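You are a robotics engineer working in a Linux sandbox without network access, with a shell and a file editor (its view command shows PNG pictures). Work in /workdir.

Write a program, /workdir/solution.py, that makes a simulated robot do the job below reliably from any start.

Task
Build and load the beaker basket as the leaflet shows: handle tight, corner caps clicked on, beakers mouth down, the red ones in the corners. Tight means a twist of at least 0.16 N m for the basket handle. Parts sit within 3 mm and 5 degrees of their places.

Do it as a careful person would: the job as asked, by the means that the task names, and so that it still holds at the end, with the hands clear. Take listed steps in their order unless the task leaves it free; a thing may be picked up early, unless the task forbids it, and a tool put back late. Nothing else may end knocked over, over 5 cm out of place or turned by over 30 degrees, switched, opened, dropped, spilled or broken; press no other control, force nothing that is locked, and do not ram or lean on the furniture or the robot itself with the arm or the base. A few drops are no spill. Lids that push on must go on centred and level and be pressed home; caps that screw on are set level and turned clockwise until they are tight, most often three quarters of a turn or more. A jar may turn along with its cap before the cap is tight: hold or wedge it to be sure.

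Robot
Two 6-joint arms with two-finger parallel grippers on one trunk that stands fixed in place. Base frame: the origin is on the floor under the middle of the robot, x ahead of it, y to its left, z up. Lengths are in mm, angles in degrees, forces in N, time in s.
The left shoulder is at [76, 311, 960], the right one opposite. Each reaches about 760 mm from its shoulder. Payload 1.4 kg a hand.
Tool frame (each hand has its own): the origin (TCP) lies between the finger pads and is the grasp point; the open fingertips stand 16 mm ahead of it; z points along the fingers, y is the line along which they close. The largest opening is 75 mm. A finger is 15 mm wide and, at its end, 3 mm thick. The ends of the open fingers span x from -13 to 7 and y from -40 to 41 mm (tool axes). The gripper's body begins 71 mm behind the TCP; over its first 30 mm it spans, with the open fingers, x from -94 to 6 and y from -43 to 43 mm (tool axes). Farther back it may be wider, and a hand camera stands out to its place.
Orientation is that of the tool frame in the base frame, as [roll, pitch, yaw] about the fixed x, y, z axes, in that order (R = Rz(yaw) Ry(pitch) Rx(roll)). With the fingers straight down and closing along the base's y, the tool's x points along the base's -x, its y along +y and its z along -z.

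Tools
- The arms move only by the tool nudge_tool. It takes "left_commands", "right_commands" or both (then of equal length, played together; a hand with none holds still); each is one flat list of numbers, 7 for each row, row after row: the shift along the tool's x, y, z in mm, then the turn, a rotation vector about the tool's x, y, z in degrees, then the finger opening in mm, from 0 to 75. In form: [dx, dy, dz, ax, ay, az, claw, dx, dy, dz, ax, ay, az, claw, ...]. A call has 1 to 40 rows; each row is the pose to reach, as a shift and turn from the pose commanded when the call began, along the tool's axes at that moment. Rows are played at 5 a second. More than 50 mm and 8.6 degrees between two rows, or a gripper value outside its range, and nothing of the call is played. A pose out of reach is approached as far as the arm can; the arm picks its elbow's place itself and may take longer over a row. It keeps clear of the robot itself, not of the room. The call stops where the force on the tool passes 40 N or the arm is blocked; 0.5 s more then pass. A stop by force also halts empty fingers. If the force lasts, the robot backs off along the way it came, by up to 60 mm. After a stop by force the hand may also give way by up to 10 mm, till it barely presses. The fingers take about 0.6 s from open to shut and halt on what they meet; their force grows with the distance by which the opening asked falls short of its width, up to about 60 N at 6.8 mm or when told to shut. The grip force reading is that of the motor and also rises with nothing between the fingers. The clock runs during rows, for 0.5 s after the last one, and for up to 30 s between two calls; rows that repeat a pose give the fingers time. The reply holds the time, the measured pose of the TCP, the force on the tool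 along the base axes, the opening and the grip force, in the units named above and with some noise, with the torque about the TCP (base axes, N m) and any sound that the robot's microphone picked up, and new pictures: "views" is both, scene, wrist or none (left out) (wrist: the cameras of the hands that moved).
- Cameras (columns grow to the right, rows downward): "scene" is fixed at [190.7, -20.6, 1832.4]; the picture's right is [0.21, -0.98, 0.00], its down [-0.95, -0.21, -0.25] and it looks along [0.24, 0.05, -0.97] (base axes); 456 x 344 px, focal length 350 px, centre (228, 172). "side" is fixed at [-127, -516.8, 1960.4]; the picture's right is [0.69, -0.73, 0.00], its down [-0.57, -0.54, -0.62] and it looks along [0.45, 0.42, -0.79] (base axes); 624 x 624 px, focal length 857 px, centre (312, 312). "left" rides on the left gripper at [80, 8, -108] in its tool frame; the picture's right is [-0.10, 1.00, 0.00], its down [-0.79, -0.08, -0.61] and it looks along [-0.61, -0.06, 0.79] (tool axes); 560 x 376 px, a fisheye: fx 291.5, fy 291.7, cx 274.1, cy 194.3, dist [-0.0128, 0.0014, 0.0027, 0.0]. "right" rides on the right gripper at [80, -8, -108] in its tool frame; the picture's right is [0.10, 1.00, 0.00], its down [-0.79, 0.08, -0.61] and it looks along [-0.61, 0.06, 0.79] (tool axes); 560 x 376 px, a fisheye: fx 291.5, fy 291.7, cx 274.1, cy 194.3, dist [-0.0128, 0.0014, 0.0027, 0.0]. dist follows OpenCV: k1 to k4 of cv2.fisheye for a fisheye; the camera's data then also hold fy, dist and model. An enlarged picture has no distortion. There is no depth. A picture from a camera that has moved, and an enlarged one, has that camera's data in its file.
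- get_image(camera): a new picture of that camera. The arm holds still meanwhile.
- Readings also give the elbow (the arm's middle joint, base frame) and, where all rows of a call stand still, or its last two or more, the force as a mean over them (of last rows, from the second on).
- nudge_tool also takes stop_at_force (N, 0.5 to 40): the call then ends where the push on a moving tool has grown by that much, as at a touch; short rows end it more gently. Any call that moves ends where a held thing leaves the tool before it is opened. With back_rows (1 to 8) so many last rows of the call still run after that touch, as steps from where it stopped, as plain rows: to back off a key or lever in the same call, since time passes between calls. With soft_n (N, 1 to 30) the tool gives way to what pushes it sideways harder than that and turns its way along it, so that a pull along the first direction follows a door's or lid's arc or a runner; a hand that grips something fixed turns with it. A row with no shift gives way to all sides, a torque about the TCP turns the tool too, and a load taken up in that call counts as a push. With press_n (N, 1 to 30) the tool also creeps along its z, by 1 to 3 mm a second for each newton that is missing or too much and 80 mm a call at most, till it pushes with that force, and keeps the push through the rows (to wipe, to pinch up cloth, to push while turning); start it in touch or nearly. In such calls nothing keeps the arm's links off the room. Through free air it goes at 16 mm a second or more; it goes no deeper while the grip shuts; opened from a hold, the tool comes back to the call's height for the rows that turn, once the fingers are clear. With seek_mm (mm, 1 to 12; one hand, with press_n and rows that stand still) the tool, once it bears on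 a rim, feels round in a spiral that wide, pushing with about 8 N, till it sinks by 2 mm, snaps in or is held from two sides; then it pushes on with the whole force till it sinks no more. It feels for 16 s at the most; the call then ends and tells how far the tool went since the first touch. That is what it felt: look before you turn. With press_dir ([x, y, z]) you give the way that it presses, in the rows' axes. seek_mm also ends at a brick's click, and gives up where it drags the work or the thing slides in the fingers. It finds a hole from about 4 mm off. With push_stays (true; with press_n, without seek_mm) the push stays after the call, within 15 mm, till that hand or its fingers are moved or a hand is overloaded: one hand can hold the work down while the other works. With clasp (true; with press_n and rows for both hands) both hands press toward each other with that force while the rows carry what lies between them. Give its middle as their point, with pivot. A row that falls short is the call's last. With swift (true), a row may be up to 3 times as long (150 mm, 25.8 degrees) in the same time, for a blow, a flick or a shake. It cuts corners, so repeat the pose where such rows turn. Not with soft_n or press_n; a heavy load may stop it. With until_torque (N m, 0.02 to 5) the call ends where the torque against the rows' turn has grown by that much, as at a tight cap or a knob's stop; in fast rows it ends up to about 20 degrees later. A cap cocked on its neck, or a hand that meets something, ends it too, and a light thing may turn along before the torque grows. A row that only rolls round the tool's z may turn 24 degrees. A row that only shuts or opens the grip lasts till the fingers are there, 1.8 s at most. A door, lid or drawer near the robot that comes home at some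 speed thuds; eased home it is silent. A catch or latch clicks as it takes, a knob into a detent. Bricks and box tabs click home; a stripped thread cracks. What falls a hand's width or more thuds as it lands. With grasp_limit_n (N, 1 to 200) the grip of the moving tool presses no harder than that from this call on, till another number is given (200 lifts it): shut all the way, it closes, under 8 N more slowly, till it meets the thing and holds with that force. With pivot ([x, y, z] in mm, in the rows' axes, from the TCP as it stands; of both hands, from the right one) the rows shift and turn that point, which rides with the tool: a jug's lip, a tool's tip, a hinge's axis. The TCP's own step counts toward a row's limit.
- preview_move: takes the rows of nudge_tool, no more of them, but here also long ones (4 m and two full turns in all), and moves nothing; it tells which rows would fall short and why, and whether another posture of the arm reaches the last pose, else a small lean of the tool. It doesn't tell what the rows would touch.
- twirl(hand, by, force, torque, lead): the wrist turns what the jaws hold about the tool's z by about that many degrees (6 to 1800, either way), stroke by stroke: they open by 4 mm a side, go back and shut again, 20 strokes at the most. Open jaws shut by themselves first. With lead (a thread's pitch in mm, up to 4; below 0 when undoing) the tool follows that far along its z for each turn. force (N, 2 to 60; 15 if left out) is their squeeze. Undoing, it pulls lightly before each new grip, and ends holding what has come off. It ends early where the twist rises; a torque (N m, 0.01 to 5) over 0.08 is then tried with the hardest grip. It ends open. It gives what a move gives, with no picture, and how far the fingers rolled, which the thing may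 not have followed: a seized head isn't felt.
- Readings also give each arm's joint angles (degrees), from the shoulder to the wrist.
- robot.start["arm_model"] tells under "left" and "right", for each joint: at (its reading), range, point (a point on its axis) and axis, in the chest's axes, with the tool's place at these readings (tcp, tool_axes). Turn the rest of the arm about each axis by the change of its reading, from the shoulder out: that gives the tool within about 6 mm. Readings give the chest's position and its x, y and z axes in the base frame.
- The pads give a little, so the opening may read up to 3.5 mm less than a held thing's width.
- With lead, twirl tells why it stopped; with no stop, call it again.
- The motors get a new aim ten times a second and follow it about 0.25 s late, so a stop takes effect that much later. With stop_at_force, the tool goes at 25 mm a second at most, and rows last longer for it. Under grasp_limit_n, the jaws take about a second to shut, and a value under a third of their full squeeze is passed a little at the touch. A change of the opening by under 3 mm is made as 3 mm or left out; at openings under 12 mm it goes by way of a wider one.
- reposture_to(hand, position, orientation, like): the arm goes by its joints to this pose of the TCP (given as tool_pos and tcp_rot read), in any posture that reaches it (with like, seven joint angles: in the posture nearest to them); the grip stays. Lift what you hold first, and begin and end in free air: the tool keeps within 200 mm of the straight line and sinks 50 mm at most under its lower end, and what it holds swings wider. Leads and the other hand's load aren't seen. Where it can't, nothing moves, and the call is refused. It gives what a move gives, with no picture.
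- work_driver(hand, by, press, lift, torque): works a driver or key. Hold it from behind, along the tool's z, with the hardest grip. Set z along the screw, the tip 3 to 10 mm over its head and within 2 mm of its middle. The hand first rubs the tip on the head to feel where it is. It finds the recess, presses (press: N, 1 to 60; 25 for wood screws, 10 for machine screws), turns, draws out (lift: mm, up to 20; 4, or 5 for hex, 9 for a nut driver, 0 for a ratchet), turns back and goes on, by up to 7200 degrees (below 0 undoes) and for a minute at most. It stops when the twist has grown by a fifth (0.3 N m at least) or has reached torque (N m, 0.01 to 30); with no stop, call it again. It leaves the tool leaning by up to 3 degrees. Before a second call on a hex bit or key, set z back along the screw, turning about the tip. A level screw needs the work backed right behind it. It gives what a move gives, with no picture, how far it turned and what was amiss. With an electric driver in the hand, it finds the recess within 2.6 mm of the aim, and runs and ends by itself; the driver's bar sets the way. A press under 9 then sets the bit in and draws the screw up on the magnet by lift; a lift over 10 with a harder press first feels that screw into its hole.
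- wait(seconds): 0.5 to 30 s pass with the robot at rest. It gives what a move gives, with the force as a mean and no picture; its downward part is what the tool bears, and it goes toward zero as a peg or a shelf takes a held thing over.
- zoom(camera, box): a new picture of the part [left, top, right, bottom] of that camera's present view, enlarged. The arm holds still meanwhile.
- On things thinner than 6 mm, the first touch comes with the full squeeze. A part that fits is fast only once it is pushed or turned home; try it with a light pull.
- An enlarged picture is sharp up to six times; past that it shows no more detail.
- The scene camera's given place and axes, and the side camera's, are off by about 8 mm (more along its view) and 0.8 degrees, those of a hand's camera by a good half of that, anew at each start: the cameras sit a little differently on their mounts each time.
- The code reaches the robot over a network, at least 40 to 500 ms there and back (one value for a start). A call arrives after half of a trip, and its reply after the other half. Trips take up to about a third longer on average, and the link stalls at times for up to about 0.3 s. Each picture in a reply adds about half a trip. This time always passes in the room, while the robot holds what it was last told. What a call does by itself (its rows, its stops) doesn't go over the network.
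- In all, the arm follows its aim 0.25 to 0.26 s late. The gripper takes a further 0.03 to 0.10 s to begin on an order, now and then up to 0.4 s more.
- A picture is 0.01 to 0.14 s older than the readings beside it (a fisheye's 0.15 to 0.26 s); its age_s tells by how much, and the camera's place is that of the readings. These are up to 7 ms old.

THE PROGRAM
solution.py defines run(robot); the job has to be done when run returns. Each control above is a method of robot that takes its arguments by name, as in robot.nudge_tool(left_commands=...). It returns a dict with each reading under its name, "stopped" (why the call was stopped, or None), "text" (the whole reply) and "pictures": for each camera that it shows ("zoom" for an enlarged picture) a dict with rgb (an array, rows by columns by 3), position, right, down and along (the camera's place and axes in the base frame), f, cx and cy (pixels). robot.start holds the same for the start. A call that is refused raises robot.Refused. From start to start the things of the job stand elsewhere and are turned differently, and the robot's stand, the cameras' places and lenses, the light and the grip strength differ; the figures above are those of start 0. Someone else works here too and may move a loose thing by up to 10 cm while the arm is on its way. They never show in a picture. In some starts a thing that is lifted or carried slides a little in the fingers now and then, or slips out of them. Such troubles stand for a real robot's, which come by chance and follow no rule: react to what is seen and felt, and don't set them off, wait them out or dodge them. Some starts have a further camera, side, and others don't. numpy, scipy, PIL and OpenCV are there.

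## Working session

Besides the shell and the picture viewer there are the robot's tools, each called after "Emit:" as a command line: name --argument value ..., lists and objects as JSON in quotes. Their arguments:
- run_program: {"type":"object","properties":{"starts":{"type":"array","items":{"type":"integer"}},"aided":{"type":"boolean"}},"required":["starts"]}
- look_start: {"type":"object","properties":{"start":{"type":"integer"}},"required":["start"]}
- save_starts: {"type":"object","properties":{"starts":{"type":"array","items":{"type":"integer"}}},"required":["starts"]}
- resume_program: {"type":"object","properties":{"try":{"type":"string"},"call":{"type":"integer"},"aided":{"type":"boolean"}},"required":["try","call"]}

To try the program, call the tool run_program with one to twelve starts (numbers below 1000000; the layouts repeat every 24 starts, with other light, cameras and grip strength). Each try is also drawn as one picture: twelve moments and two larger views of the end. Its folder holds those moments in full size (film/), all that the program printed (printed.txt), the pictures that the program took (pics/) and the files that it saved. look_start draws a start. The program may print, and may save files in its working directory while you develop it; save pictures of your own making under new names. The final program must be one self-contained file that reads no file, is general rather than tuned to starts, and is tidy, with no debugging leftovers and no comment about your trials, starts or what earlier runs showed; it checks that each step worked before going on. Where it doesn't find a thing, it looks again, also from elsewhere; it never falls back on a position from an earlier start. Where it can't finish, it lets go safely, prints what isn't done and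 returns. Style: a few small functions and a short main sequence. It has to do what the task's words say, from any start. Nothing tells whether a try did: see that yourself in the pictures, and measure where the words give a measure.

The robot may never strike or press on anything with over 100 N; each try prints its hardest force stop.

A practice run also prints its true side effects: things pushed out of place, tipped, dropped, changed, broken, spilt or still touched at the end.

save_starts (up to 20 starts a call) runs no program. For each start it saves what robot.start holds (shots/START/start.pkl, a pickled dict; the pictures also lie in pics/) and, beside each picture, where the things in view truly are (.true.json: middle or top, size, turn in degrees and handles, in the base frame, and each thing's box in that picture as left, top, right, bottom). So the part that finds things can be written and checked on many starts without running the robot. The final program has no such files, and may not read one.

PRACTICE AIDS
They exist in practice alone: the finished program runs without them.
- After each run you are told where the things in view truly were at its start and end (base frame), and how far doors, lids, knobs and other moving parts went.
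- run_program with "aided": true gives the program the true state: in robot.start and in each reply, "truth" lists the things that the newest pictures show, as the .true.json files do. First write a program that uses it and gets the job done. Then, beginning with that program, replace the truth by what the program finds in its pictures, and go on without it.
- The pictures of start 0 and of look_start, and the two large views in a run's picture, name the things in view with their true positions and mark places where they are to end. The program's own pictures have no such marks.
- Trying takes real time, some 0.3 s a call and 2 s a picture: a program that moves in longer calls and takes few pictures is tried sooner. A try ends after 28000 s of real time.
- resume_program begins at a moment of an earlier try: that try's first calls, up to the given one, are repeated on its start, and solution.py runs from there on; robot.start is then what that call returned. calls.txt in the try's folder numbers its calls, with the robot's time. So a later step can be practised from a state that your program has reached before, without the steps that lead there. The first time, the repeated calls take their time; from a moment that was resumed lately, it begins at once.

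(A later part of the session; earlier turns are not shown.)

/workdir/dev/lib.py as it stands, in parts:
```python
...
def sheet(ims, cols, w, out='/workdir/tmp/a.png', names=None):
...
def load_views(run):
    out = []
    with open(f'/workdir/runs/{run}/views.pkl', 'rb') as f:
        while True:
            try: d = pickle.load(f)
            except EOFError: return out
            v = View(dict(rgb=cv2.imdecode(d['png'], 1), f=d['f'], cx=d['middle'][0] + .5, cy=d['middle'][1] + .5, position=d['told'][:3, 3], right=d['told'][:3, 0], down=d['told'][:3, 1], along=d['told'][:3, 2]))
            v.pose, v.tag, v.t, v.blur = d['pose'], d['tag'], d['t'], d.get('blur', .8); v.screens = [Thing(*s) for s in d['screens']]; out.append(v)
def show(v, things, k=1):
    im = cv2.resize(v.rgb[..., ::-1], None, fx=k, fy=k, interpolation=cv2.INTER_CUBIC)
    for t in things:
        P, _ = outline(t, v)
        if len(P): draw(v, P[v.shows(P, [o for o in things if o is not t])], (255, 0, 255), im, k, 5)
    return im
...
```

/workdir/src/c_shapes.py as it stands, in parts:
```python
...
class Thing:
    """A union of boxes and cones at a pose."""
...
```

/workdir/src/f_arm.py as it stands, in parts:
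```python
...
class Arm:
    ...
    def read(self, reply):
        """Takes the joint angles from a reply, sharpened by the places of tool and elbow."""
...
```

```bash
cd /workdir; cat src/i_*.py src/j_*.py; cat dev/dbg.py dev/mk.sh dev/lib.py dev/ed.py dev/x1.py dev/x4.py tmp/v.py
```

```text
# ---------------------------------------------------------------- taking and placing

SQUEEZE = {'yellow': 40, 'teal': 40, 'red': 18, 'blue': 18, 'green': 50, 'black': 45}


def nearest(poses, T):
    return poses[np.argmin([norm(rotvec(one[:3, :3] @ T[:3, :3].T)) for one in poses])]


def take(cell, move):
    """Looks at the thing from close by, grips it and lifts it."""
    arm, thing = move.arm, move.thing
    cell.park(but=arm)
    arm.claw = move.opening
    up = rising(move.start)
    arm.travel(arm.solve(shifted(move.start @ move.grip, 45 * up)), cell.things())
    before = thing.centre
    share, _ = refit(thing, cell.close_views(arm, thing), cell.things(thing), (7, 4, 2, 2), resting_spread(thing, 5))
    if share < .4 or norm(thing.centre - before) > 8:
        raise Trouble(f'the {NAMES[thing.kind]} is not where it was')
    start = nearest(stances(thing), move.start)
    grip = start @ move.grip
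    point = apply(grip, PAD)
    arm.align(shifted(grip, 24 * up), point + 24 * up, 1.2)
    arm.line(grip, .5)
    arm.align(grip, point, 1.5)
    arm.grip(0, SQUEEZE[thing.kind])
    if not WIDTHS[thing.kind] - 5 < arm.width < WIDTHS[thing.kind] + 4:
        raise Trouble(f'the grip on the {NAMES[thing.kind]} failed')
    arm.held = centred(inv(arm.tool) @ start, thing), thing
    cell.loose.remove(thing)
    arm.line(shifted(arm.tool, LIFT * up), .6)


def centred(in_hand, thing):
    """The pose in the hand once the fingers have squared the thing up between them."""
    centre = apply(in_hand, Z * thing.height / 2)
    if thing.round:
        R = rot(-np.degrees(np.arcsin(in_hand[1, 2])) * unit(np.cross(in_hand[:3, 2], Y)))
    else:
        R = rot(np.degrees(np.cross(in_hand[:3, 1], Y)) * np.sign(in_hand[1, 1]))
    T = pose(R, PAD - R @ PAD) @ in_hand
    return shifted(T, -Y * apply(T, Z * thing.height / 2)[1])


def measure_held(cell, arm):
    """Finds the held thing in the pictures, as it may have slid; gives its pose in the hand."""
    in_hand, thing = arm.held
    thing.pose = arm.tool @ in_hand
    views = cell.close_views(arm, thing)
    axes, trials = np.kron(np.eye(2), arm.tool[:3, :3]), []
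    for slide, reaches in ((2.5, (4, 2.5, 2, 1.5)), (10, (14, 8, 4, 2, 1.5))):
        thing.pose = arm.tool @ in_hand
        spread = axes @ np.diag(1 / np.square([slide, 1.5, slide, 1, 1.5 * slide, 1])) @ axes.T
        trials.append((refit(thing, views, cell.things(), reaches, spread)[0] - slide / 200, thing.pose))
    share, thing.pose = max(trials, key=lambda trial: trial[0])
    if share < .3:
        raise Trouble(f'the {NAMES[thing.kind]} is not seen in the hand')
    arm.held = inv(arm.tool) @ thing.pose, thing
    return arm.held[0]


def holding(move, rise=0., turn_by=np.eye(4)):
    """The tool pose that puts the held thing so high over its place; a round thing keeps its turn."""
    (in_hand, thing), end = move.arm.held, move.end
    if thing.round and abs(end[2, 2]) > .9:
        D = (move.arm.tool @ in_hand)[:3, :3].T @ end[:3, :3]
        end = end @ pose(turn(2, np.degrees(np.arctan2(D[0, 1] - D[1, 0], D[0, 0] + D[1, 1]))))
    return shifted(end @ turn_by, rise * Z) @ inv(in_hand)


def height(move):
    """How far the held thing's foot is over its place."""
    return (move.arm.tool @ move.arm.held[0] - move.end)[2, 3]


def hover(cell, move, rise, within, turn_by=np.eye(4)):
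    """Holds the thing so high over its place, by the pictures."""
    arm = move.arm
    for _ in range(3):
        aimed = shifted(move.end @ turn_by, rise * Z)[:3, 3]
        arm.align(holding(move, rise, turn_by), aimed, within, 0 if move.thing.round else 1.5)
        measure_held(cell, arm)
        if norm((arm.tool @ arm.held[0] - move.end @ turn_by)[:2, 3]) < 2 * within:
            return


def circling(force, turns=2):
    """Side forces that go round and grow."""
    return np.vstack([np.tile(ring(8), (turns, 1)) * np.linspace(.3, 1, 8 * turns)[:, None] * force, np.zeros((2, 3))])


def carry(cell, move, rise):
    arm = move.arm
    arm.travel(arm.solve(shifted(move.end, rise * Z) @ inv(arm.held[0])), cell.things())
    measure_held(cell, arm)


def release(cell, arm):
    """Opens the fingers, draws back and looks where the thing has come to rest."""
    in_hand, thing = arm.held
    thing.pose = arm.tool @ in_hand
    arm.held = None
    cell.loose.append(thing)
    arm.grip(WIDTHS[thing.kind] + 10)
    arm.line(shifted(arm.tool, 45 * Z), .6)
    if refit(thing, cell.close_views(arm, thing), cell.things(thing), (6, 3, 2, 1.5), resting_spread(thing, 4))[0] < .4:
        raise Trouble(f'the {NAMES[thing.kind]} is not where it was let go')


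def set_divider(cell, move):
    """Dips one end into its slot, slides it up to the wall, levels the divider and presses it down."""
    arm, depth = move.arm, RIM - FLOOR
    carry(cell, move, depth + 24)
    first = max((1, -1), key=lambda side: arm.solve(holding(move, depth, pose(turn(1, 6 * side))))[2])
    for side in (first, first, -first, first, -first):
        dipped = pose(turn(1, 6 * side), (-1.5 * side, 0, 0))
        hover(cell, move, depth + 16, .8, dipped)
        against = pose(p=(5 * side, 0, 0))
        arm.line([holding(move, depth, dipped), holding(move, depth, against @ dipped), holding(move, depth - 14, against)], .25)
        measure_held(cell, arm)
        if move.thing.points()[::2, 2].max() < RIM - 3:
            arm.line(holding(move, 0), .4)
            arm.push(-8 * Z, PAD)
            measure_held(cell, arm)
            if height(move) < 4:
                return
        arm.line(holding(move, depth + 16), .4)
    raise Trouble('the divider does not go into its slots')


def set_beaker(cell, move):
    arm = move.arm
    carry(cell, move, LIFT + 4)
    hover(cell, move, LIFT, 1.5)
    arm.line(holding(move, 7), .5)
    hover(cell, move, 7, .8)
    arm.line(holding(move, -1.5), .3)


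def set_cap(cell, move):
    arm = move.arm
    carry(cell, move, 30)
    for _ in range(5):
        hover(cell, move, PEG - RIM + 5, .6)
        arm.line(holding(move, 4), .3)
        arm.push(-2 * Z, PAD, circling(1.5))
        measure_held(cell, arm)
        if height(move) < 8 and 'click' in arm.push(-28 * Z, PAD):
            return
        measure_held(cell, arm)
        if height(move) < 1.5:
            return
        arm.line(holding(move, PEG - RIM + 8), .4)
    raise Trouble('the cap does not click on')


def set_handle(cell, move):
    arm = move.arm
    carry(cell, move, LIFT + 4)
    hover(cell, move, LIFT - 4, 1.5)
    for _ in range(5):
        hover(cell, move, STUD - BOSS + 6, .8)
        arm.line(holding(move, 2), .3)
        if height(move) > 7:
            arm.push(-2 * Z, arm.held[0][:3, 3], circling(1))
        measure_held(cell, arm)
        if height(move) < 7:
            return
        arm.line(holding(move, STUD - BOSS + 8), .4)
    raise Trouble('the handle does not go onto its stud')


def set_down(cell, move):
    carry(cell, move, LIFT)
    move.arm.line(holding(move, 8), .5)
    move.arm.line(holding(move, -1), .3)


# ---------------------------------------------------------------- screwing the handle on

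KNOB = 95


def on_knob(handle, yaw, tilt):
    R = aim(yaw, tilt)
    return pose(R, apply(handle.pose, KNOB * Z) - R @ (-2, 0, 5))


def best_stroke(cell, handle):
    """The arm, tilt and yaws that give a long clockwise turn of the knob with the hand nearly upright."""
    strokes, yaws = [], np.arange(120, -121, -5)
    for arm in cell.arms:
        for tilt in range(5, 56, 5):
            q = arm.solve(on_knob(handle, yaws, tilt))
            good = (reachable(q) > 8) & (q[:, 2] > 58) & (arm.clearance(q, 55, cell.things(handle)) > 10)
            for part in np.split(yaws, np.flatnonzero(np.diff(good)) + 1):
                if good[yaws == part[0]]:
                    spare = max(len(part) - 25, 0) // 2
                    strokes.append((min(len(part), 25) - tilt / 4, arm, tilt, part[spare:len(part) - spare]))
    return max(strokes, key=lambda stroke: stroke[0])[1:]


def tighten(cell, handle):
    """Turns the knob stroke by stroke, bearing down so that the basket stays put, till the twist has risen."""
    arm, tilt, yaws = best_stroke(cell, handle)
    cell.park(but=arm)
    arm.claw = 55
    arm.travel(arm.solve(shifted(on_knob(handle, yaws[0], tilt), 40 * Z)), cell.things())
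    for _ in range(30):
        refit(handle, cell.close_views(arm, handle), cell.things(handle), (5, 3, 2), [3, 3, 2, 3, 3, 1])
        arm.align(on_knob(handle, yaws[0], tilt), apply(handle.pose, KNOB * Z), 1.)
        arm.grip(0, SQUEEZE['black'])
        try:
            arm.line(on_knob(handle, yaws[1:], tilt), .6, force=-6 * Z, until_torque=.25)
        except Trouble:
            break
        finally:
            arm.grip(55)
        arm.line(on_knob(handle, yaws[::-1], tilt))
    arm.line(shifted(arm.tool, 40 * Z))


# ---------------------------------------------------------------- the job

SETTERS = {'yellow': set_divider, 'teal': set_divider, 'black': set_handle, 'green': set_cap, 'red': set_beaker, 'blue': set_beaker}


def fill(cell, place):
    """Brings a part to its place, by way of the table if need be."""
    while True:
        move = cell.plan(place)
        take(cell, move)
        (SETTERS[place.kind] if move.place is place else set_down)(cell, move)
        release(cell, move.arm)
        if move.place is place:
            break
    cell.loose.remove(move.thing)
    cell.built.append(move.thing)
    if place.kind == 'black':
        tighten(cell, move.thing)


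def run(robot):
    cell = Cell(robot)
    cell.register_cameras()
    for arm in cell.arms:
        cell.calibrate(arm)
    cell.survey()
    for place in cell.places:
        fill(cell, place)
    cell.park()

# ================================================================ development hooks
import pickle, time, traceback
np.set_printoptions(precision=2, suppress=True, linewidth=220)
OUT = open('out.txt', 'w'); LOG = []; VIEWS = []; STATE = {}
def P(*a): print('%6.1f' % STATE.get('t', 0), *a, file=OUT, flush=True)
def keep(view, tag):
    d = dict(tag=tag, pose=view.pose, told=view.told, f=view.f, middle=view.middle, blur=view.blur, t=STATE.get('t', 0), png=cv2.imencode('.png', view.rgb)[1], screens=[(s.kind, s.pose, s.pieces) for s in view.screens])
    with open('views.pkl', 'ab') as f: pickle.dump(d, f)
    STATE['nv'] = STATE.get('nv', -1) + 1; return STATE['nv']
def wrap(owner, name):
    def deco(f):
        old = getattr(owner, name) if owner else globals()[name]
        new = lambda *a, **k: f(old, *a, **k)
        setattr(owner, name, new) if owner else globals().__setitem__(name, new)
    return deco
@wrap(Arm, 'read')
def _(old, s, r):
    old(s, r); STATE['t'] = r.get('clock', 0)
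    if r.get('stopped'): P('STOP', s.side, r['stopped'], r[s.side + '_ft_force'], r[s.side + '_ft_torque'])
    for line in r.get('text', '').splitlines():
        if not line.startswith(('left', 'right', 'clock', 'chest')) and s.q is not None and r is not s.robot.start: P('TEXT', line[:200])
    for k in r:
        if k not in STATE.setdefault('keys', set(s.robot.start)) or 'sound' in k or 'heard' in k: STATE['keys'].add(k); P('KEY', k, str(r[k])[:150])
@wrap(Arm, 'send')
def _(old, s, c, **k):
    q0 = s.q
    try: old(s, c, **k)
    finally: LOG.append(dict(what='send', side=s.side, t=STATE['t'], c=np.array(c), q0=q0, q=s.q, w=s.width, claw=s.claw, fr=s.friction.copy(), F=np.r_[s.reply[s.side + '_ft_force'], s.reply[s.side + '_ft_torque']]))
@wrap(Arm, 'learn')
def _(old, s, view, known):
    e = offset(view.pose, s.camera(s.q, s.slack, s.model), s.tool[:3, 3]); old(s, view, known)
    LOG.append(dict(what='learn', side=s.side, q=s.q, slack=s.slack, C=view.pose, known=known, base=s.base, mount=s.mount, model=s.model.copy())); P('learn', s.side, len(s.sightings), e)
job = run
def run(robot):
    STATE['robot'] = robot = Counted(robot)
    try: main(robot)
    except BaseException: P(traceback.format_exc()); print(traceback.format_exc()[-600:])
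    finally:
        pickle.dump(LOG, open('log.pkl', 'wb')); P('cpu', time.process_time())
def truth(kind=None):
    r = STATE['robot'].get_image(camera='scene'); t = r.get('truth') or []; t = t['things'] if isinstance(t, dict) else t
    return [x for x in t if kind is None or kind in x['name']]
@wrap(None, 'refit')
def _(old, thing, views, others, reaches, spread):
    T = thing.pose; r = old(thing, views, others, reaches, spread)
    if views[0].blur < .5:
        if STATE.get('lastviews') is not views: STATE['lastviews'] = views; STATE['ids'] = [keep(v, 'close') for v in views]
        P('  refit', thing.kind, STATE['ids'], '%.2f %d' % r, 'at', thing.centre, 'moved', offset(thing.pose, T, thing.centre))
        LOG.append(dict(what='refit', t=STATE['t'], kind=thing.kind, ids=STATE['ids'], T0=T, T=thing.pose, others=[(o.kind, o.pose, o.pieces) for o in others], reaches=reaches, spread=spread, share=r[0]))
    return r
@wrap(Cell, 'seek')
def _(old, s, views, fallen):
    ids = [keep(v, 'survey') for v in views] if not fallen else ''
    old(s, views, fallen); P('seek', fallen, ids, [(t.kind[:3], *t.centre.round().astype(int).tolist()) for t in s.loose])
    LOG.append(dict(what='seek', ids=ids, built=[(o.kind, o.pose) for o in s.built], loose=[(o.kind, o.pose) for o in s.loose]))
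@wrap(Cell, 'plan')
def _(old, s, place):
    m = old(s, place); P('PLAN', place.kind, m.place.pose[:3, 3], 'RELAY' * (m.place is not place), m.arm.side, 'from', m.thing.centre, 'tilt %.0f cost %.1f' % (np.degrees(np.arctan2(m.grip[0, 2], -m.grip[2, 2])), m.cost), 'at', apply(m.grip, PAD), 'rooms', np.array(m.rooms), 'open', m.opening, 'q', m.arm.solve(m.start @ m.grip).round(), m.arm.solve(m.end @ m.grip).round()); return m
@wrap(Arm, 'align')
def _(old, s, goal, point, within, yaw=0.):
    n = len(LOG); e0 = offset(goal, s.tool, apply(s.tool @ inv(goal), point)); old(s, goal, point, within, yaw)
    P('  align', len(LOG) - n, 'calls', e0[:3], '->', offset(goal, s.tool, apply(s.tool @ inv(goal), point)))
def where(s): return (s.tool @ s.held[0])[:3, 3] if s.held else apply(s.tool, PAD)
@wrap(Arm, 'line')
def _(old, s, goal, *a, **k):
    old(s, goal, *a, **k); P('  line', where(s), 'err', offset(s.tool, np.reshape(goal, (-1, 4, 4))[-1], where(s)), s.sounds)
@wrap(Arm, 'push')
def _(old, s, force, *a, **k):
    w = where(s); r = old(s, force, *a, **k); P('  push', force, w, '->', where(s), 'F', LOG[-2]['F'][:3], r); return r
@wrap(Arm, 'grip')
def _(old, s, *a, **k):
    old(s, *a, **k); P('  grip', a, s.width, s.reply[s.side + '_grip_force'])
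class Counted:
    def __init__(s, r): s.r, s.start, s.Refused = r, r.start, r.Refused
    def __getattr__(s, name):
        def call(**k):
            STATE['calls'] = STATE.get('calls', 0) + 1; r = getattr(s.r, name)(**k); STATE['text'] = r.get('text'); return r
        return call
def tdump(t): return dict(t.__dict__)
def tload(d): t = Thing.__new__(Thing); t.__dict__.update(d); return t
LISTS = ('loose', 'built', 'places')
def checkpoint(c, step=None):
    n = STATE['calls']; P('CHECKPOINT', n, step)
    pickle.dump(dict(start={k: v for k, v in c.robot.start.items()}, arms=[{k: v for k, v in a.__dict__.items() if k not in ('robot', 'held')} for a in c.arms], held=[a.held and (a.held[0], tdump(a.held[1])) for a in c.arms], step=step,
        rest={k: v for k, v in c.__dict__.items() if k not in ('robot', 'arms', 'basket') + LISTS}, lists={k: list(map(tdump, getattr(c, k))) for k in LISTS}, basket=tdump(c.basket)), open(f'ck{n}.pkl', 'wb'))
def restore(robot, run, n):
    d = pickle.load(open(f'/workdir/runs/{run}/ck{n}.pkl', 'rb')); c = Cell.__new__(Cell); robot.start = d['start']; STATE['calls'] = n; STATE['step'] = d['step']
    c.robot, c.arms, c.basket = robot, [], tload(d['basket']); c.__dict__.update(d['rest']); c.__dict__.update({k: list(map(tload, v)) for k, v in d['lists'].items()})
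    for a, h in zip(d['arms'], d['held']):
        A = Arm.__new__(Arm); A.__dict__.update(a); A.robot = robot; A.held = h and (h[0], tload(h[1])); c.arms.append(A)
    return c
@wrap(Cell, 'follow_basket')
def _(old, s):
    T = s.basket.pose; r = old(s)
    if s.basket.pose is not T: P('  BASKET', offset(s.basket.pose, np.eye(4), np.zeros(3))[[0, 1, 5]])
    return r
@wrap(None, 'fill')
def _(old, c, place):
    checkpoint(c, c.places.index(place)); old(c, place)
@wrap(None, 'tighten')
def _(old, c, h):
    checkpoint(c, 'tighten'); old(c, h)
def true_near(c, thing):
    t = truth()
    if not t: return
    if 'B' not in STATE: STATE['B'] = np.r_[np.round((inv(c.arms[0].stand(c.arms[0].model))[:2, 3] + c.arms[0].foot[:2] - (45, 40)) / 50) * 50 + (45, 40), 742]
    x = min(t, key=lambda x: norm(x['centre'] - STATE['B'] - thing.centre)); P('  TRUE', x['name'], x['centre'] - STATE['B'], 'yaw', x['yaw'], 'tilt', x['tilt'])
@wrap(None, 'release')
def _(old, c, arm):
    thing = arm.held[1]
    try: old(c, arm)
    finally:
        if 'truth' in c.robot.start: true_near(c, thing)
#!/bin/bash
cd /workdir; cat src/[a-z]_*.py > solution.py; if [ -n "$1" ]; then cat dev/dbg.py >> solution.py; for f in "$@"; do cat dev/$f.py >> solution.py; done; fi; python3 -m py_compile solution.py; wc -l solution.py
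import glob, pickle, time, sys, os, json
for _f in sorted(glob.glob('/workdir/src/[a-z]_*.py')): exec(compile(open(_f).read(), _f, 'exec'))
np.set_printoptions(precision=2, suppress=True, linewidth=220)
def draw(v, P, col=(0, 0, 255), im=None, k=2, r=9):
    im = cv2.resize(v.rgb[..., ::-1], None, fx=k, fy=k, interpolation=cv2.INTER_CUBIC) if im is None else im
    for u in (v.px(P) + .5) * k - .5:
        if np.abs(u).max() < 5000: cv2.circle(im, tuple(np.round(u * 8).astype(int)), r, col, -1, cv2.LINE_AA, 3)
    return im
def sheet(ims, cols, w, out='/workdir/tmp/a.png', names=None):
    T = []
    for i, im in enumerate(ims):
        s = w / max(im.shape[:2]); t = cv2.resize(im, None, fx=s, fy=s, interpolation=cv2.INTER_AREA)
        if names: cv2.putText(t, str(names[i]), (3, 14), 0, .5, (0, 255, 255), 1)
        T.append(t)
    rows = []
    for i in range(0, len(T), cols):
        h = max(t.shape[0] for t in T[i:i + cols]); r = np.zeros((h, w * cols, 3), 'u1')
        for j, t in enumerate(T[i:i + cols]): r[:t.shape[0], j * w:j * w + t.shape[1]] = t[:, :w]
        rows.append(r)
    cv2.imwrite(out, np.vstack(rows))
def load_views(run):
    out = []
    with open(f'/workdir/runs/{run}/views.pkl', 'rb') as f:
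        while True:
            try: d = pickle.load(f)
            except EOFError: return out
            v = View(dict(rgb=cv2.imdecode(d['png'], 1), f=d['f'], cx=d['middle'][0] + .5, cy=d['middle'][1] + .5, position=d['told'][:3, 3], right=d['told'][:3, 0], down=d['told'][:3, 1], along=d['told'][:3, 2]))
            v.pose, v.tag, v.t, v.blur = d['pose'], d['tag'], d['t'], d.get('blur', .8); v.screens = [Thing(*s) for s in d['screens']]; out.append(v)
def show(v, things, k=1):
    im = cv2.resize(v.rgb[..., ::-1], None, fx=k, fy=k, interpolation=cv2.INTER_CUBIC)
    for t in things:
        P, _ = outline(t, v)
        if len(P): draw(v, P[v.shows(P, [o for o in things if o is not t])], (255, 0, 255), im, k, 5)
    return im
def truth_of(start):
    out = {}
    for f in glob.glob(f'/workdir/shots/{start % 24}/pics/*.true.json'):
        for t in json.load(open(f))['things']: out[tuple(t['centre'])] = t
    return list(out.values())
def basket_of(start):
    c = min((t['centre'] for t in truth_of(start) if t['name'] == 'divider'), key=lambda c: c[1])
    return np.array([round((c[0] - 60) / 50) * 50 - 5, round((c[1] + 220) / 50) * 50 + 40, 742.])
def fake_arms(start):
    st = pickle.load(open('/workdir/shots/0/start.pkl', 'rb')); Arm.reset = lambda s, q: None; out = []
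    for side in ('right', 'left'):
        A = Arm(type('R', (), dict(start=st)), side); A.base = pose(p=A.foot - basket_of(start)); out.append(A)
    return out
def true_things(start, flip=0):
    B = basket_of(start); out = []; n = 0
    for t in sorted(truth_of(start), key=lambda t: -t['centre'][1]):
        c = np.array(t['centre']) - B
        if t['name'] == 'divider': kind = 'yellow' if n < 2 else 'teal'; n += 1; R = turn(2, t['yaw']) @ turn(0, -t['tilt'] if t['tilt'] < 90 else 0)
        elif 'beaker' in t['name']: kind, R = 'red', np.eye(3)
        elif 'cap' in t['name']: kind, R = 'green', np.eye(3)
        else: kind, R = 'black', turn(2, t['yaw'] + 90 + 180 * flip) @ turn(1, 88 if t['tilt'] > 85 else 82)
        th = Thing(kind); th.pose = pose(R, c - R @ th.centre); out.append(th)
    return out
def sub(p, *pairs):
    p = '/workdir/' + (p if '/' in p else 'src/' + p); s = open(p).read()
    for a, b in pairs:
        assert a in s, (p, a)
        s = s.replace(a, b)
    open(p, 'w').write(s)
def cut(p, a, b, new):
    p = '/workdir/' + (p if '/' in p else 'src/' + p); s = open(p).read(); i = s.index(a); j = s.index(b, i) if b else len(s)
    open(p, 'w').write(s[:i] + new + s[j:])
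def main(robot): job(robot)
def tell(arm, tag):
    R = arm.tool[:3, :3]; P(tag, 'yaw %.1f' % np.degrees(np.arctan2(-R[0, 1], R[1, 1])), 'pad', apply(arm.tool, PAD), 'F', np.array(arm.reply[arm.side + '_ft_force']), np.array(arm.reply[arm.side + '_ft_torque']), arm.width, arm.sounds)
@wrap(Arm, 'grip')
def _(old, s, opening, *a):
    if opening == 55: tell(s, 'stroke'); P([(t['centre'], t['yaw'], t['tilt']) for t in truth('handle') + truth('divider')[:1]])
    old(s, opening, *a)
@wrap(None, 'best_stroke')
def _(old, *a):
    r = old(*a); P('STROKE', r[0].side, r[1], r[2][[0, -1]]); return r
exec(open('/workdir/dev/lib.py').read())
# usage: v.py run cols w id id ...   (draws the last refit that used each view)
run, cols, w = sys.argv[1], int(sys.argv[2]), int(sys.argv[3]); ids = list(map(int, sys.argv[4:]))
V = load_views(run); L = pickle.load(open(f'/workdir/runs/{run}/log.pkl', 'rb')); ims = []
for i in ids:
    R = [e for e in L if e['what'] == 'refit' and i in e['ids']]
    things = [Thing(R[-1]['kind'], R[-1]['T'])] if R else []
    ims.append(show(V[i], things, max(1, round(w / max(V[i].size)))))
sheet(ims, cols, w, names=ids)
```

View /workdir/start0/pics/000_side.png

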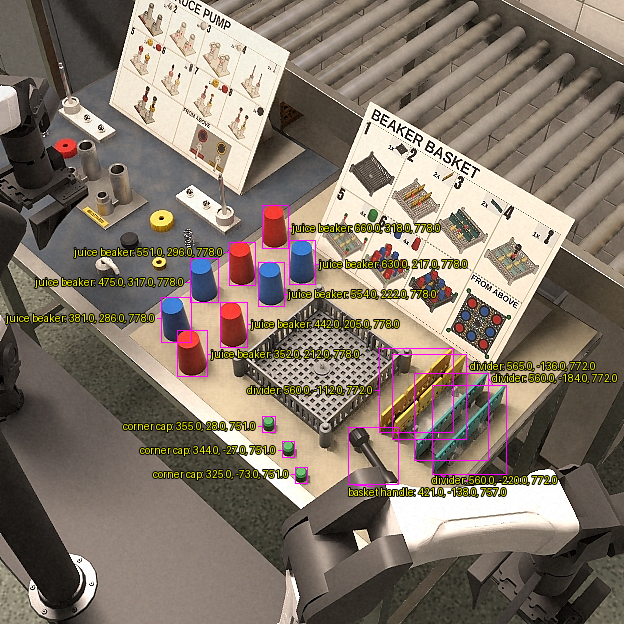

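```bash
cd /workdir; ls runs | tail -20; cat dev/x5.py; tail -40 runs/018_start3/out.txt; cat tmp/t4.py tmp/t5.py
```

```text
008_start8
009_start16
009_start7
010_start16
010_start7
011_start12
011_start17
011_start4
011_start7
012_start0
012_start3
013_start0
013_start3
014_start0
015_start0
016_start0
017_start0
017_start1
017_start3
018_start3
def twist(arm, q, point):
    J = arm.jacobian(arm.q, point); A = np.c_[np.degrees(J[:3].T), J[3:].T * 1000]
    tau = STIFFNESS * (q - arm.q); s = STIFFNESS * np.array([.12, .6, .6, .35, .25, .25]); p = np.array([4, 4, 4, .25, .25, 2])
    return np.linalg.solve(A.T / s ** 2 @ A + np.diag(p ** -2.), A.T @ (tau / s ** 2))
def main(robot):
    c = restore(robot, '017_start3', 238); handle = c.built[-1]
    arm, tilt, yaws = best_stroke(c, handle); c.park(but=arm); arm.claw = 55
    arm.travel(arm.solve(shifted(on_knob(handle, yaws[0], tilt), 40 * Z)), c.things()); press = 0; last = 0; n = 0
    for stroke in range(12):
        refit(handle, c.close_views(arm, handle), c.things(handle), (5, 3, 2), [3, 3, 2, 3, 3, 1])
        arm.align(on_knob(handle, yaws[0], tilt), apply(handle.pose, KNOB * Z), 1.); arm.grip(0, 45); checkpoint(c)
        for y in yaws[2::2]:
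            g = arm.solve(on_knob(handle, y, tilt)); d = arm.drag(g - arm.q) + arm.lead(g, -press * Z)
            arm.send(np.linspace(arm.q, g, 5)[[1, 2, 3, 4, 4]] + d)
            h, b = truth('handle')[0], truth('divider')[0]; R = arm.tool[:3, :3]
            P('yaw', y, '%.1f' % np.degrees(np.arctan2(-R[0, 1], R[1, 1])), 'T', np.array(arm.reply['right_ft_torque']), 'Fz', arm.reply['right_ft_force'][2], 'est', twist(arm, g, apply(handle.pose, KNOB * Z)), 'true', h['centre'], h['yaw'], b['centre'], b['yaw'], 'press', press, arm.sounds)
            if abs(b['yaw'] - last) > 4:
                last = b['yaw']; press += 5
                if press > 16: return
        arm.send([arm.q]); arm.grip(55); arm.line(on_knob(handle, yaws[::-1], tilt))
 767.1 yaw 25 24.9 T [0.15 0.12 0.05] Fz 5.2 est [-0.25  0.64 -0.28 -0.07 -0.06 -0.  ] true [442.0, -57.0, 805.0] 8.0 [438.0, -88.0, 774.0] -7.0 press 5 
 769.7 yaw 15 15.0 T [ 0.19 -0.08  0.07] Fz 5.9 est [-0.23  0.7  -0.3  -0.07 -0.05 -0.02] true [442.0, -57.0, 805.0] -1.0 [438.0, -88.0, 774.0] -7.0 press 5 
 772.4 yaw 5 5.4 T [0.41 0.1  0.03] Fz 10.9 est [ 0.28 -0.23 -0.06  0.11  0.06 -0.04] true [442.0, -57.0, 805.0] -11.0 [438.0, -88.0, 774.0] -7.0 press 5 
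 775.0 yaw -5 -4.9 T [-0.04  0.23  0.04] Fz 6.0 est [-0.56  0.61 -0.08 -0.09 -0.   -0.06] true [442.0, -57.0, 805.0] -21.0 [438.0, -88.0, 774.0] -7.0 press 5 
 777.6 yaw -15 -14.4 T [ 0.55 -0.25  0.06] Fz 5.3 est [ 0.28 -0.02 -0.15  0.09  0.01 -0.09] true [442.0, -57.0, 805.0] -31.0 [438.0, -88.0, 774.0] -7.0 press 5 
 780.2 yaw -25 -24.9 T [-0.1   0.28  0.06] Fz 6.0 est [-0.43  0.72 -0.19 -0.08 -0.02 -0.05] true [442.0, -57.0, 805.0] -41.0 [438.0, -88.0, 774.0] -7.0 press 5 
 782.9 yaw -35 -34.6 T [ 0.51 -0.32  0.06] Fz 5.2 est [ 0.46 -0.3  -0.2   0.15  0.04 -0.03] true [442.0, -56.0, 805.0] -51.0 [438.0, -88.0, 774.0] -7.0 press 5 
 786.1   grip (55,) 55.2 0.0
 794.4   line [ -2.13   3.68 100.47] err [ 1.05  0.02 -0.39 -0.28 -0.02 -0.23] 
 794.4   BASKET [-3.33  3.42 -7.09]
 794.4 learn right 36 [-2.31 -1.06 -1.54 -0.18  0.11 -0.03]
 794.4   refit black [24, 25, 26] 0.67 142 at [-3.56  3.33 62.14] moved [-0.2  -0.39 -0.35 -0.09 -0.23  0.01]
 799.7   align 2 calls [0.43 2.   1.62] -> [-0.24 -0.32  2.96 -0.22  0.07 -0.18]
 801.5   grip (0, 45) 30.0 44.1
 801.5 CHECKPOINT 598 None
 803.3 yaw 75 75.2 T [-0.04  0.    0.06] Fz 1.0 est [-0.6   0.19  0.96 -0.1  -0.03 -0.03] true [442.0, -55.0, 805.0] -61.0 [436.0, -86.0, 774.0] -11.0 press 5 
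 805.9 yaw 65 65.3 T [0.   0.06 0.05] Fz 3.2 est [-0.47  0.03  1.16 -0.04 -0.01 -0.05] true [442.0, -55.0, 805.0] -71.0 [436.0, -86.0, 774.0] -11.0 press 10 
 808.6 yaw 55 55.3 T [ 0.04 -0.16  0.09] Fz 2.0 est [-0.52  0.18  1.09 -0.06 -0.04 -0.05] true [442.0, -55.0, 805.0] -81.0 [436.0, -86.0, 774.0] -11.0 press 10 
 811.3 yaw 45 45.2 T [ 0.02 -0.08  0.07] Fz 2.5 est [-0.64  0.33  1.15 -0.09 -0.05 -0.06] true [442.0, -55.0, 805.0] -91.0 [436.0, -86.0, 774.0] -11.0 press 10 
 814.0 yaw 35 35.3 T [ 0.15 -0.02  0.06] Fz 2.7 est [-0.45  0.18  1.04 -0.03 -0.02 -0.06] true [442.0, -55.0, 805.0] -101.0 [436.0, -86.0, 774.0] -11.0 press 10 
 816.6 yaw 25 25.0 T [ 0.07 -0.03  0.05] Fz 3.3 est [-0.46  0.23  1.09 -0.03 -0.03 -0.01] true [442.0, -55.0, 805.0] -111.0 [436.0, -86.0, 774.0] -11.0 press 10 
 819.2 yaw 15 15.1 T [ 0.2  -0.05  0.05] Fz 2.7 est [-0.49  0.31  1.05 -0.03 -0.03 -0.03] true [442.0, -55.0, 805.0] -121.0 [436.0, -86.0, 774.0] -11.0 press 10 
 821.9 yaw 5 4.8 T [ 0.15 -0.07  0.05] Fz 2.4 est [-0.52  0.41  1.04 -0.04 -0.03 -0.01] true [442.0, -55.0, 805.0] -131.0 [436.0, -86.0, 774.0] -11.0 press 10 
 824.6 yaw -5 -5.0 T [ 0.19 -0.09  0.08] Fz 2.1 est [-0.47  0.36  1.08 -0.01 -0.02 -0.03] true [442.0, -55.0, 805.0] -141.0 [436.0, -86.0, 774.0] -11.0 press 10 
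 827.3 yaw -15 -15.2 T [ 0.16 -0.12  0.06] Fz 2.4 est [-0.55  0.59  1.05 -0.05 -0.05 -0.01] true [442.0, -55.0, 805.0] -151.0 [436.0, -86.0, 774.0] -11.0 press 10 
 830.0 yaw -25 -24.5 T [ 0.59 -0.16  0.06] Fz 4.1 est [-0.06 -0.31  1.16  0.11  0.06 -0.09] true [442.0, -55.0, 805.0] -160.0 [436.0, -86.0, 774.0] -11.0 press 10 
 832.6 yaw -35 -34.4 T [ 0.45 -0.27  0.17] Fz 2.7 est [-0.62  0.66  1.02 -0.06 -0.04 -0.14] true [442.0, -55.0, 805.0] -170.0 [436.0, -86.0, 774.0] -11.0 press 10 
 835.9   grip (55,) 55.0 0.1
 844.0   line [-3.68  2.75 98.08] err [ 0.14 -1.38 -2.43 -0.12  0.33 -0.18] 
 844.0   BASKET [ -3.49   5.03 -10.79]
 844.0 learn right 37 [-0.16  0.35  0.16 -0.14 -0.    0.04]
 844.0   refit black [27, 28, 29] 0.64 136 at [-3.67  5.5  61.57] moved [ 0.06  0.53 -0.57 -0.24 -0.05  0.01]
 847.3   align 1 calls [-2.35  2.35  0.19] -> [-0.84  0.14  0.27 -0.66 -0.71  0.03]
 849.5   grip (0, 45) 30.0 43.1
 849.5 CHECKPOINT 642 None
 851.3 yaw 75 76.6 T [0.27 0.51 0.3 ] Fz 10.2 est [-0.67  0.66  0.55 -0.21 -0.08 -0.28] true [442.0, -55.0, 805.0] -178.0 [436.0, -86.0, 774.0] -11.0 press 10 
 854.0 yaw 65 67.1 T [0.32 0.05 0.49] Fz 11.5 est [-0.69  1.43  0.3  -0.21 -0.18 -0.39] true [442.0, -55.0, 805.0] 173.0 [436.0, -86.0, 774.0] -11.0 press 10 
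 856.6 yaw 55 59.4 T [0.16 0.11 0.73] Fz 10.0 est [ 0.23 -0.01  0.33  0.01  0.02 -0.69] true [438.0, -52.0, 805.0] 165.0 [428.0, -82.0, 774.0] -18.0 press 10 
 859.2 yaw 45 47.8 T [ 0.   -0.09  0.51] Fz 8.9 est [-0.24  0.35  0.48 -0.05 -0.03 -0.44] true [438.0, -52.0, 805.0] 154.0 [423.0, -80.0, 774.0] -30.0 press 15 
 859.2 cpu 7.274993468
exec(open('/workdir/dev/lib.py').read())
ims=[]
for run in sys.argv[2:]:
    s=int(run.split('start')[1]); V=[v for v in load_views(run)[:6] if v.tag in sys.argv[1]]; B=basket_of(s); tr=np.array([t['centre'] for t in truth_of(s)])-B; found=[BASKET]; out=''; T0=time.time()
    for kind,n in (('red',4),('blue',4),('yellow',2),('teal',2),('green',4),('black',1)):
        F=[]
        for i in range(n):
            t=search(kind,V,found+F)
            if t: F.append(t)
        out+=f' | {kind}'+('' if len(F)==n else f' MISSING {n-len(F)}')
        for t in F:
            sh=refit(t,V,found+[o for o in F if o is not t],(3,),resting_spread(t,10)); e=t.centre-tr[norm(tr-t.centre).argmin()]; out+=' %s/%d'%('%.0f'%norm(e) if norm(e)<3 else '?' if kind=='green' and norm(e)>25 else e.round(0),100*sh[0])
        found+=F
    print(run,'%.0fs'%(time.time()-T0),out); ims+=[show(v,found[1:]) for v in V[-4:]]
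sheet(ims,4,400)
exec(open('/workdir/dev/lib.py').read())
G={'yellow':[pose(p=(0,s*31,4)) for s in(1,-1)],'teal':[pose(turn(2,90),(s*31,0,4)) for s in(1,-1)],'black':[pose(p=(0,0,8))],'green':[pose(p=(a*100,b*100,48)) for a,b in CORNERS],'red':[pose(p=(a*62,b*62,4)) for a,b in CORNERS+SIDES]}
for s in map(int,sys.argv[1:]):
    arms=fake_arms(s); L=true_things(s); built=[BASKET,LEAFLET,RACK]; out=''; t0=time.time()
    for kind in G:
        out+=' |'+kind[0]
        for g in G[kind]:
            c=[t for t in L if t.kind==kind]
            if not c: break
            M=[Move(a,t,g,built+[o for o in L if o is not t]) for a in arms for t in c]; m=min(M,key=lambda m:m.cost)
            L.remove(m.thing); built.append(Thing(kind,g))
            out+=' X' if m.cost>999 else ' %s%d:%.0f'%(m.arm.side[0],round(np.degrees(np.arctan2(m.grip[0,2],-m.grip[2,2]))),m.cost)
    print(s,basket_of(s)[:2],out,'%.0fs'%(time.time()-t0),flush=True)
```

```bash
cd /workdir; for r in 017_start0 017_start1 017_start3 018_start3; do echo $r $(ls runs/$r/pics | wc -l) pics $(wc -l < runs/$r/calls.txt) calls; tail -1 runs/$r/out.txt; done; ls -la --time-style=full-iso runs/017_start3 | head -30; grep -n "seek\|PLAN\|STROKE" runs/017_start1/out.txt runs/017_start0/out.txt runs/017_start3/out.txt | cut -c1-330; tail -32 runs/017_start3/out.txt | cut -c1-220
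```

```text
017_start0 320 pics 295 calls
 455.7 cpu 56.689512884
017_start1 250 pics 225 calls
 376.3 cpu 37.311101747
017_start3 314 pics 287 calls
 481.9 cpu 40.014270068
018_start3 510 pics 654 calls
 859.2 cpu 7.274993468
total 72220
drwxr-xr-x  4 agent agent     4096 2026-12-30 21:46:43.310049525 +0000 .
drwxr-xr-x 31 agent agent     4096 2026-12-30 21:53:08.518063604 +0000 ..
-rw-r--r--  1 agent agent     5573 1970-01-01 00:00:00.000000000 +0000 calls.txt
-rw-r--r--  1 agent agent  3060887 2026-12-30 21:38:54.322495519 +0000 ck122.pkl
-rw-r--r--  1 agent agent  3064096 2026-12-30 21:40:24.026244872 +0000 ck161.pkl
-rw-r--r--  1 agent agent  3067311 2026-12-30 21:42:03.280510496 +0000 ck199.pkl
-rw-r--r--  1 agent agent  3070531 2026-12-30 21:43:34.990042642 +0000 ck238.pkl
-rw-r--r--  1 agent agent  3071308 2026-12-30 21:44:10.754043950 +0000 ck251.pkl
-rw-r--r--  1 agent agent  3053971 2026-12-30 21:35:52.847161526 +0000 ck50.pkl
-rw-r--r--  1 agent agent  3057035 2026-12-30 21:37:34.270029458 +0000 ck88.pkl
drwxr-xr-x  2 agent agent     4096 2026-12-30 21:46:43.278049524 +0000 film
-rw-r--r--  1 agent agent  1728766 1970-01-01 00:00:00.000000000 +0000 film.png
-rw-r--r--  1 agent agent   215986 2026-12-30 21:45:53.894047719 +0000 log.pkl
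-rw-r--r--  1 agent agent    20981 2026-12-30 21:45:53.894047719 +0000 out.txt
drwxr-xr-x  2 agent agent    12288 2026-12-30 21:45:40.760974573 +0000 pics
-rw-r--r--  1 agent agent      601 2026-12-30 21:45:53.886047719 +0000 printed.txt
-rw-r--r--  1 agent agent    74148 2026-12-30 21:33:22.559683053 +0000 solution.py
-rw-r--r--  1 agent agent 50393520 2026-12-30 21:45:40.938047246 +0000 views.pkl
runs/017_start1/out.txt:19: 121.5 seek False [0, 1, 2, 3, 4, 5] [('red', -18, 172, 38), ('red', 177, 266, 39), ('red', -148, 158, 39), ('red', 51, 252, 38), ('blu', 154, 157, 38), ('blu', -108, 278, 39), ('blu', -18, 263, 39), ('blu', 64, 180, 39), ('yel', 66, -188, 33), ('yel', 66, -153, 32), ('tea', 67, -261, 33), ('tea', 67, 
runs/017_start1/out.txt:21: 121.5 PLAN yellow [ 0. 31.  6.]  right from [  65.74 -188.41   32.71] tilt 40 cost 4.4 at [ 0.  0. 42.] rooms [12.91 23.05] open 24.0 q [ 19.  45.  92.   8. 102.  17.] [ 45.  60.  62.  31. 116.  40.]
runs/017_start1/out.txt:59: 197.1 PLAN yellow [ -0.57 -31.     6.  ]  right from [  65.65 -152.59   31.54] tilt 30 cost 3.0 at [ 0.  0. 42.] rooms [12.9  23.34] open 24.0 q [ 22.  54.  72.  30. 100.  21.] [ 37.  55.  67.  37. 107.  36.]
runs/017_start1/out.txt:94: 249.0 PLAN teal [30.37  0.06  6.  ]  right from [  66.9  -260.94   32.96] tilt 50 cost 8.7 at [ 0.  0. 42.] rooms [12.87  4.23] open 24.0 q [ 11.  40. 111. -16.  98.   9.] [ 26.  65.  55.  36.  45. -51.]
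runs/017_start1/out.txt:125: 303.9 PLAN teal [-31.75  -0.5    6.  ]  right from [  66.6  -225.58   29.53] tilt 30 cost 4.1 at [ 0.  0. 42.] rooms [12.31 12.31] open 24.0 q [14. 49. 81. 25. 96. 14.] [ 34.  58.  61.  46.  65. -49.]
runs/017_start1/out.txt:156: 358.6 PLAN black [-154.15   -0.42   12.79] RELAY left from [-248.81  344.73   14.25] tilt -95 cost 3.9 at [ 0.  0. 95.] rooms [12.96 15.12] open 51.0 q [ -18.    7.  158.   11.   98. -110.] [ 41.  35. 111.  35.  96. -48.]
runs/017_start0/out.txt:19: 113.8 seek False [0, 1, 2, 3, 4, 5] [('red', 165, 278, 38), ('red', -52, 165, 37), ('red', 57, 256, 37), ('blu', 61, 183, 35), ('blu', 137, 179, 36), ('blu', -18, 279, 36), ('blu', -113, 245, 37), ('yel', 64, -153, 35), ('yel', 67, -177, 35), ('tea', 65, -261, 34), ('tea', 63, -226, 33), ('gre', -170,
runs/017_start0/out.txt:20: 113.8 seek True  [('red', 165, 278, 38), ('red', -52, 165, 37), ('red', 57, 256, 37), ('blu', 61, 183, 36), ('blu', 136, 179, 36), ('blu', -19, 278, 37), ('blu', -113, 245, 38), ('yel', 64, -153, 35), ('yel', 67, -177, 35), ('tea', 65, -261, 34), ('tea', 63, -226, 33), ('gre', -170, -113, 8), ('gre', 
runs/017_start0/out.txt:21: 152.5 seek False [6, 7, 8, 9, 10, 11, 12, 13] [('red', -53, 165, 38), ('red', 165, 278, 37), ('red', 57, 256, 37), ('red', -143, 172, 38), ('blu', -20, 278, 37), ('blu', 60, 184, 36), ('blu', 137, 179, 36), ('blu', -113, 245, 38), ('yel', 65, -153, 34), ('yel', 69, -177, 34), ('tea', 64, -261, 34), ('
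runs/017_start0/out.txt:23: 152.5 PLAN yellow [ 0. 31.  6.]  right from [  68.51 -176.52   34.45] tilt 40 cost 4.4 at [ 0.  0. 42.] rooms [ 7.72 23.06] open 17.0 q [ 21.  43.  95.   4. 102.  15.] [ 46.  56.  68.  25. 117.  37.]
runs/017_start0/out.txt:56: 213.6 PLAN yellow [  0. -31.   6.]  right from [  64.75 -153.13   34.5 ] tilt 25 cost 2.8 at [ 0.  0. 42.] rooms [12.88 23.53] open 24.0 q [22. 53. 69. 34. 98. 18.] [ 38.  55.  65.  39. 104.  33.]
runs/017_start0/out.txt:99: 270.6 PLAN teal [29.19 -0.03  6.  ]  right from [  64.44 -260.99   33.95] tilt 45 cost 6.5 at [ 0.  0. 42.] rooms [12.71  6.5 ] open 24.0 q [ 11.  37. 110. -12.  98.   6.] [ 28.  61.  60.  32.  51. -55.]
runs/017_start0/out.txt:129: 311.8 PLAN teal [-32.81   0.14   6.  ]  right from [  63.83 -225.81   31.89] tilt 25 cost 3.5 at [ 0.  0. 42.] rooms [12.39 13.77] open 24.0 q [14. 48. 80. 28. 95. 11.] [ 37.  56.  63.  44.  69. -52.]
runs/017_start0/out.txt:164: 360.0 PLAN black [-1.81  0.05 10.  ]  left from [ -73.75 -178.18   15.32] tilt -60 cost 8.8 at [ 0.  0. 95.] rooms [ 4.72 18.71] open 44.0 q [ 42.  67.  49.  52.  64. -62.] [10. 61. 70. 49. 29. 91.]
runs/017_start0/out.txt:195: 416.5 STROKE left 25 [ 30 -90]
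runs/017_start0/out.txt:209: 440.1 PLAN green [  96.57 -101.82   50.  ]  right from [-140.32  -11.69    9.74] tilt 40 cost 4.9 at [ 0.   0.  12.5] rooms [13.01  6.98] open 40.0 q [ 48.  34. 124. -19.  88.  -3.] [ 29.  56.  67.  24. 113.  30.]
runs/017_start3/out.txt:19: 120.9 seek False [0, 1, 2, 3, 4, 5] [('red', -111, 180, 37), ('red', -23, 162, 38), ('red', 60, 244, 37), ('red', 133, 261, 37), ('blu', -18, 275, 38), ('blu', 54, 173, 38), ('blu', 125, 150, 37), ('blu', -124, 287, 38), ('yel', 63, -122, 22), ('yel', 66, -189, 29), ('tea', 62, -271, 31), ('tea', 66, 
runs/017_start3/out.txt:21: 120.9 PLAN yellow [ 0. 31.  6.]  right from [  65.85 -189.19   29.42] tilt 15 cost 2.0 at [ 0.  0. 42.] rooms [12.75 24.  ] open 24.0 q [ 7. 46. 82. 38. 92.  5.] [35. 50. 74. 45. 99. 33.]
runs/017_start3/out.txt:54: 186.2 PLAN yellow [  0. -31.   6.]  right from [  62.51 -122.27   22.31] tilt 10 cost 4.2 at [ 0.  0. 42.] rooms [ 2.97 24.38] open 17.0 q [ 18.  56.  65.  53. 100.  17.] [28. 47. 80. 46. 95. 26.]
runs/017_start3/out.txt:87: 227.4 PLAN teal [30.46  0.29  6.  ]  right from [  62.24 -271.38   30.93] tilt 20 cost 2.8 at [ 0.  0. 42.] rooms [12.79 14.03] open 24.0 q [-4. 41. 92. 29. 89. -5.] [ 28.  52.  71.  50.  73. -62.]
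runs/017_start3/out.txt:118: 279.7 PLAN teal [-31.54   0.2    6.  ]  right from [  66.1  -225.99   29.11] tilt 15 cost 2.6 at [ 0.  0. 42.] rooms [12.4  12.57] open 24.0 q [ 3. 47. 81. 40. 91.  1.] [ 34.  42.  88.  44.  78. -57.]
runs/017_start3/out.txt:149: 333.7 PLAN black [-0.54  0.24 10.  ]  left from [-173.89 -105.04   13.8 ] tilt -55 cost 6.3 at [ 0.  0. 95.] rooms [ 8.92 25.  ] open 51.0 q [ 56.  44.  95.  17.  61. -47.] [  62.   54.   80.   33.  141. -102.]
runs/017_start3/out.txt:179: 395.6 STROKE right 10 [ 85 -40]
runs/017_start3/out.txt:193: 424.9 PLAN green [ 99.61 -99.61  50.  ]  right from [-147.91   89.13    8.13] tilt 25 cost 3.4 at [ 0.   0.  12.5] rooms [12.99  7.5 ] open 40.0 q [ 55.  34. 114.   8.  97.  13.] [ 19.  50.  73.  40. 106.  35.]
  File "solution.py", line 1408, in <lambda>
    new = lambda *a, **k: f(old, *a, **k)
                          ~^^^^^^^^^^^^^^
  File "solution.py", line 1494, in _
    checkpoint(c, c.places.index(place)); old(c, place)
                                          ~~~^^^^^^^^^^
  File "solution.py", line 1376, in fill
    (SETTERS[place.kind] if move.place is place else set_down)(cell, move)
    ~~~~~~~~~~~~~~~~~~~~~~~~~~~~~~~~~~~~~~~~~~~~~~~~~~~~~~~~~~^^^^^^^^^^^^
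  File "solution.py", line 1291, in set_cap
    if height(move) < 8 and 'click' in arm.push(-28 * Z, PAD):
                                       ~~~~~~~~^^^^^^^^^^^^^^
  File "solution.py", line 1408, in <lambda>
    new = lambda *a, **k: f(old, *a, **k)
                          ~^^^^^^^^^^^^^^
  File "solution.py", line 1464, in _
    w = where(s); r = old(s, force, *a, **k); P('  push', force, w, '->', where(s), 'F', LOG[-2]['F'][:3], r); return r
                      ~~~^^^^^^^^^^^^^^^^^^^
  File "solution.py", line 791, in push
    self.send(self.q + np.vstack([ramp * lead, [lead + self.lead(self.q, side, point) for side in sweep]]))
    ~~~~~~~~~^^^^^^^^^^^^^^^^^^^^^^^^^^^^^^^^^^^^^^^^^^^^^^^^^^^^^^^^^^^^^^^^^^^^^^^^^^^^^^^^^^^^^^^^^^^^^^
  File "solution.py", line 1408, in <lambda>
    new = lambda *a, **k: f(old, *a, **k)
                          ~^^^^^^^^^^^^^^
  File "solution.py", line 1422, in _
    try: old(s, c, **k)
         ~~~^^^^^^^^^^^
  File "solution.py", line 730, in send
    raise Trouble(reply['stopped'] or 'a pose was out of reach')
<run_path>.Trouble: stopped in row 12 (right hand): the arm was blocked; the commanded pose is now the measured one

 481.9 cpu 40.014270068
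```

```bash
cd /workdir; cat > tmp/b1.py <<'E'
exec(open('/workdir/dev/lib.py').read())
V=load_views('017_start1'); L=pickle.load(open('runs/017_start1/log.pkl','rb'))
S=[e for e in L if e['what']=='seek'][0]; ids=S['ids']; things=[Thing(k,T) for k,T in S['loose']]
print(ids,[v.size for v in V[:6]])
ims=[show(V[i],things) for i in ids]
sheet(ims,3,520)
E
python3 tmp/b1.py
```

```text
[0, 1, 2, 3, 4, 5] [array([560, 560]), array([560, 560]), array([456, 344]), array([456, 344]), array([624, 624]), array([624, 624])]
```

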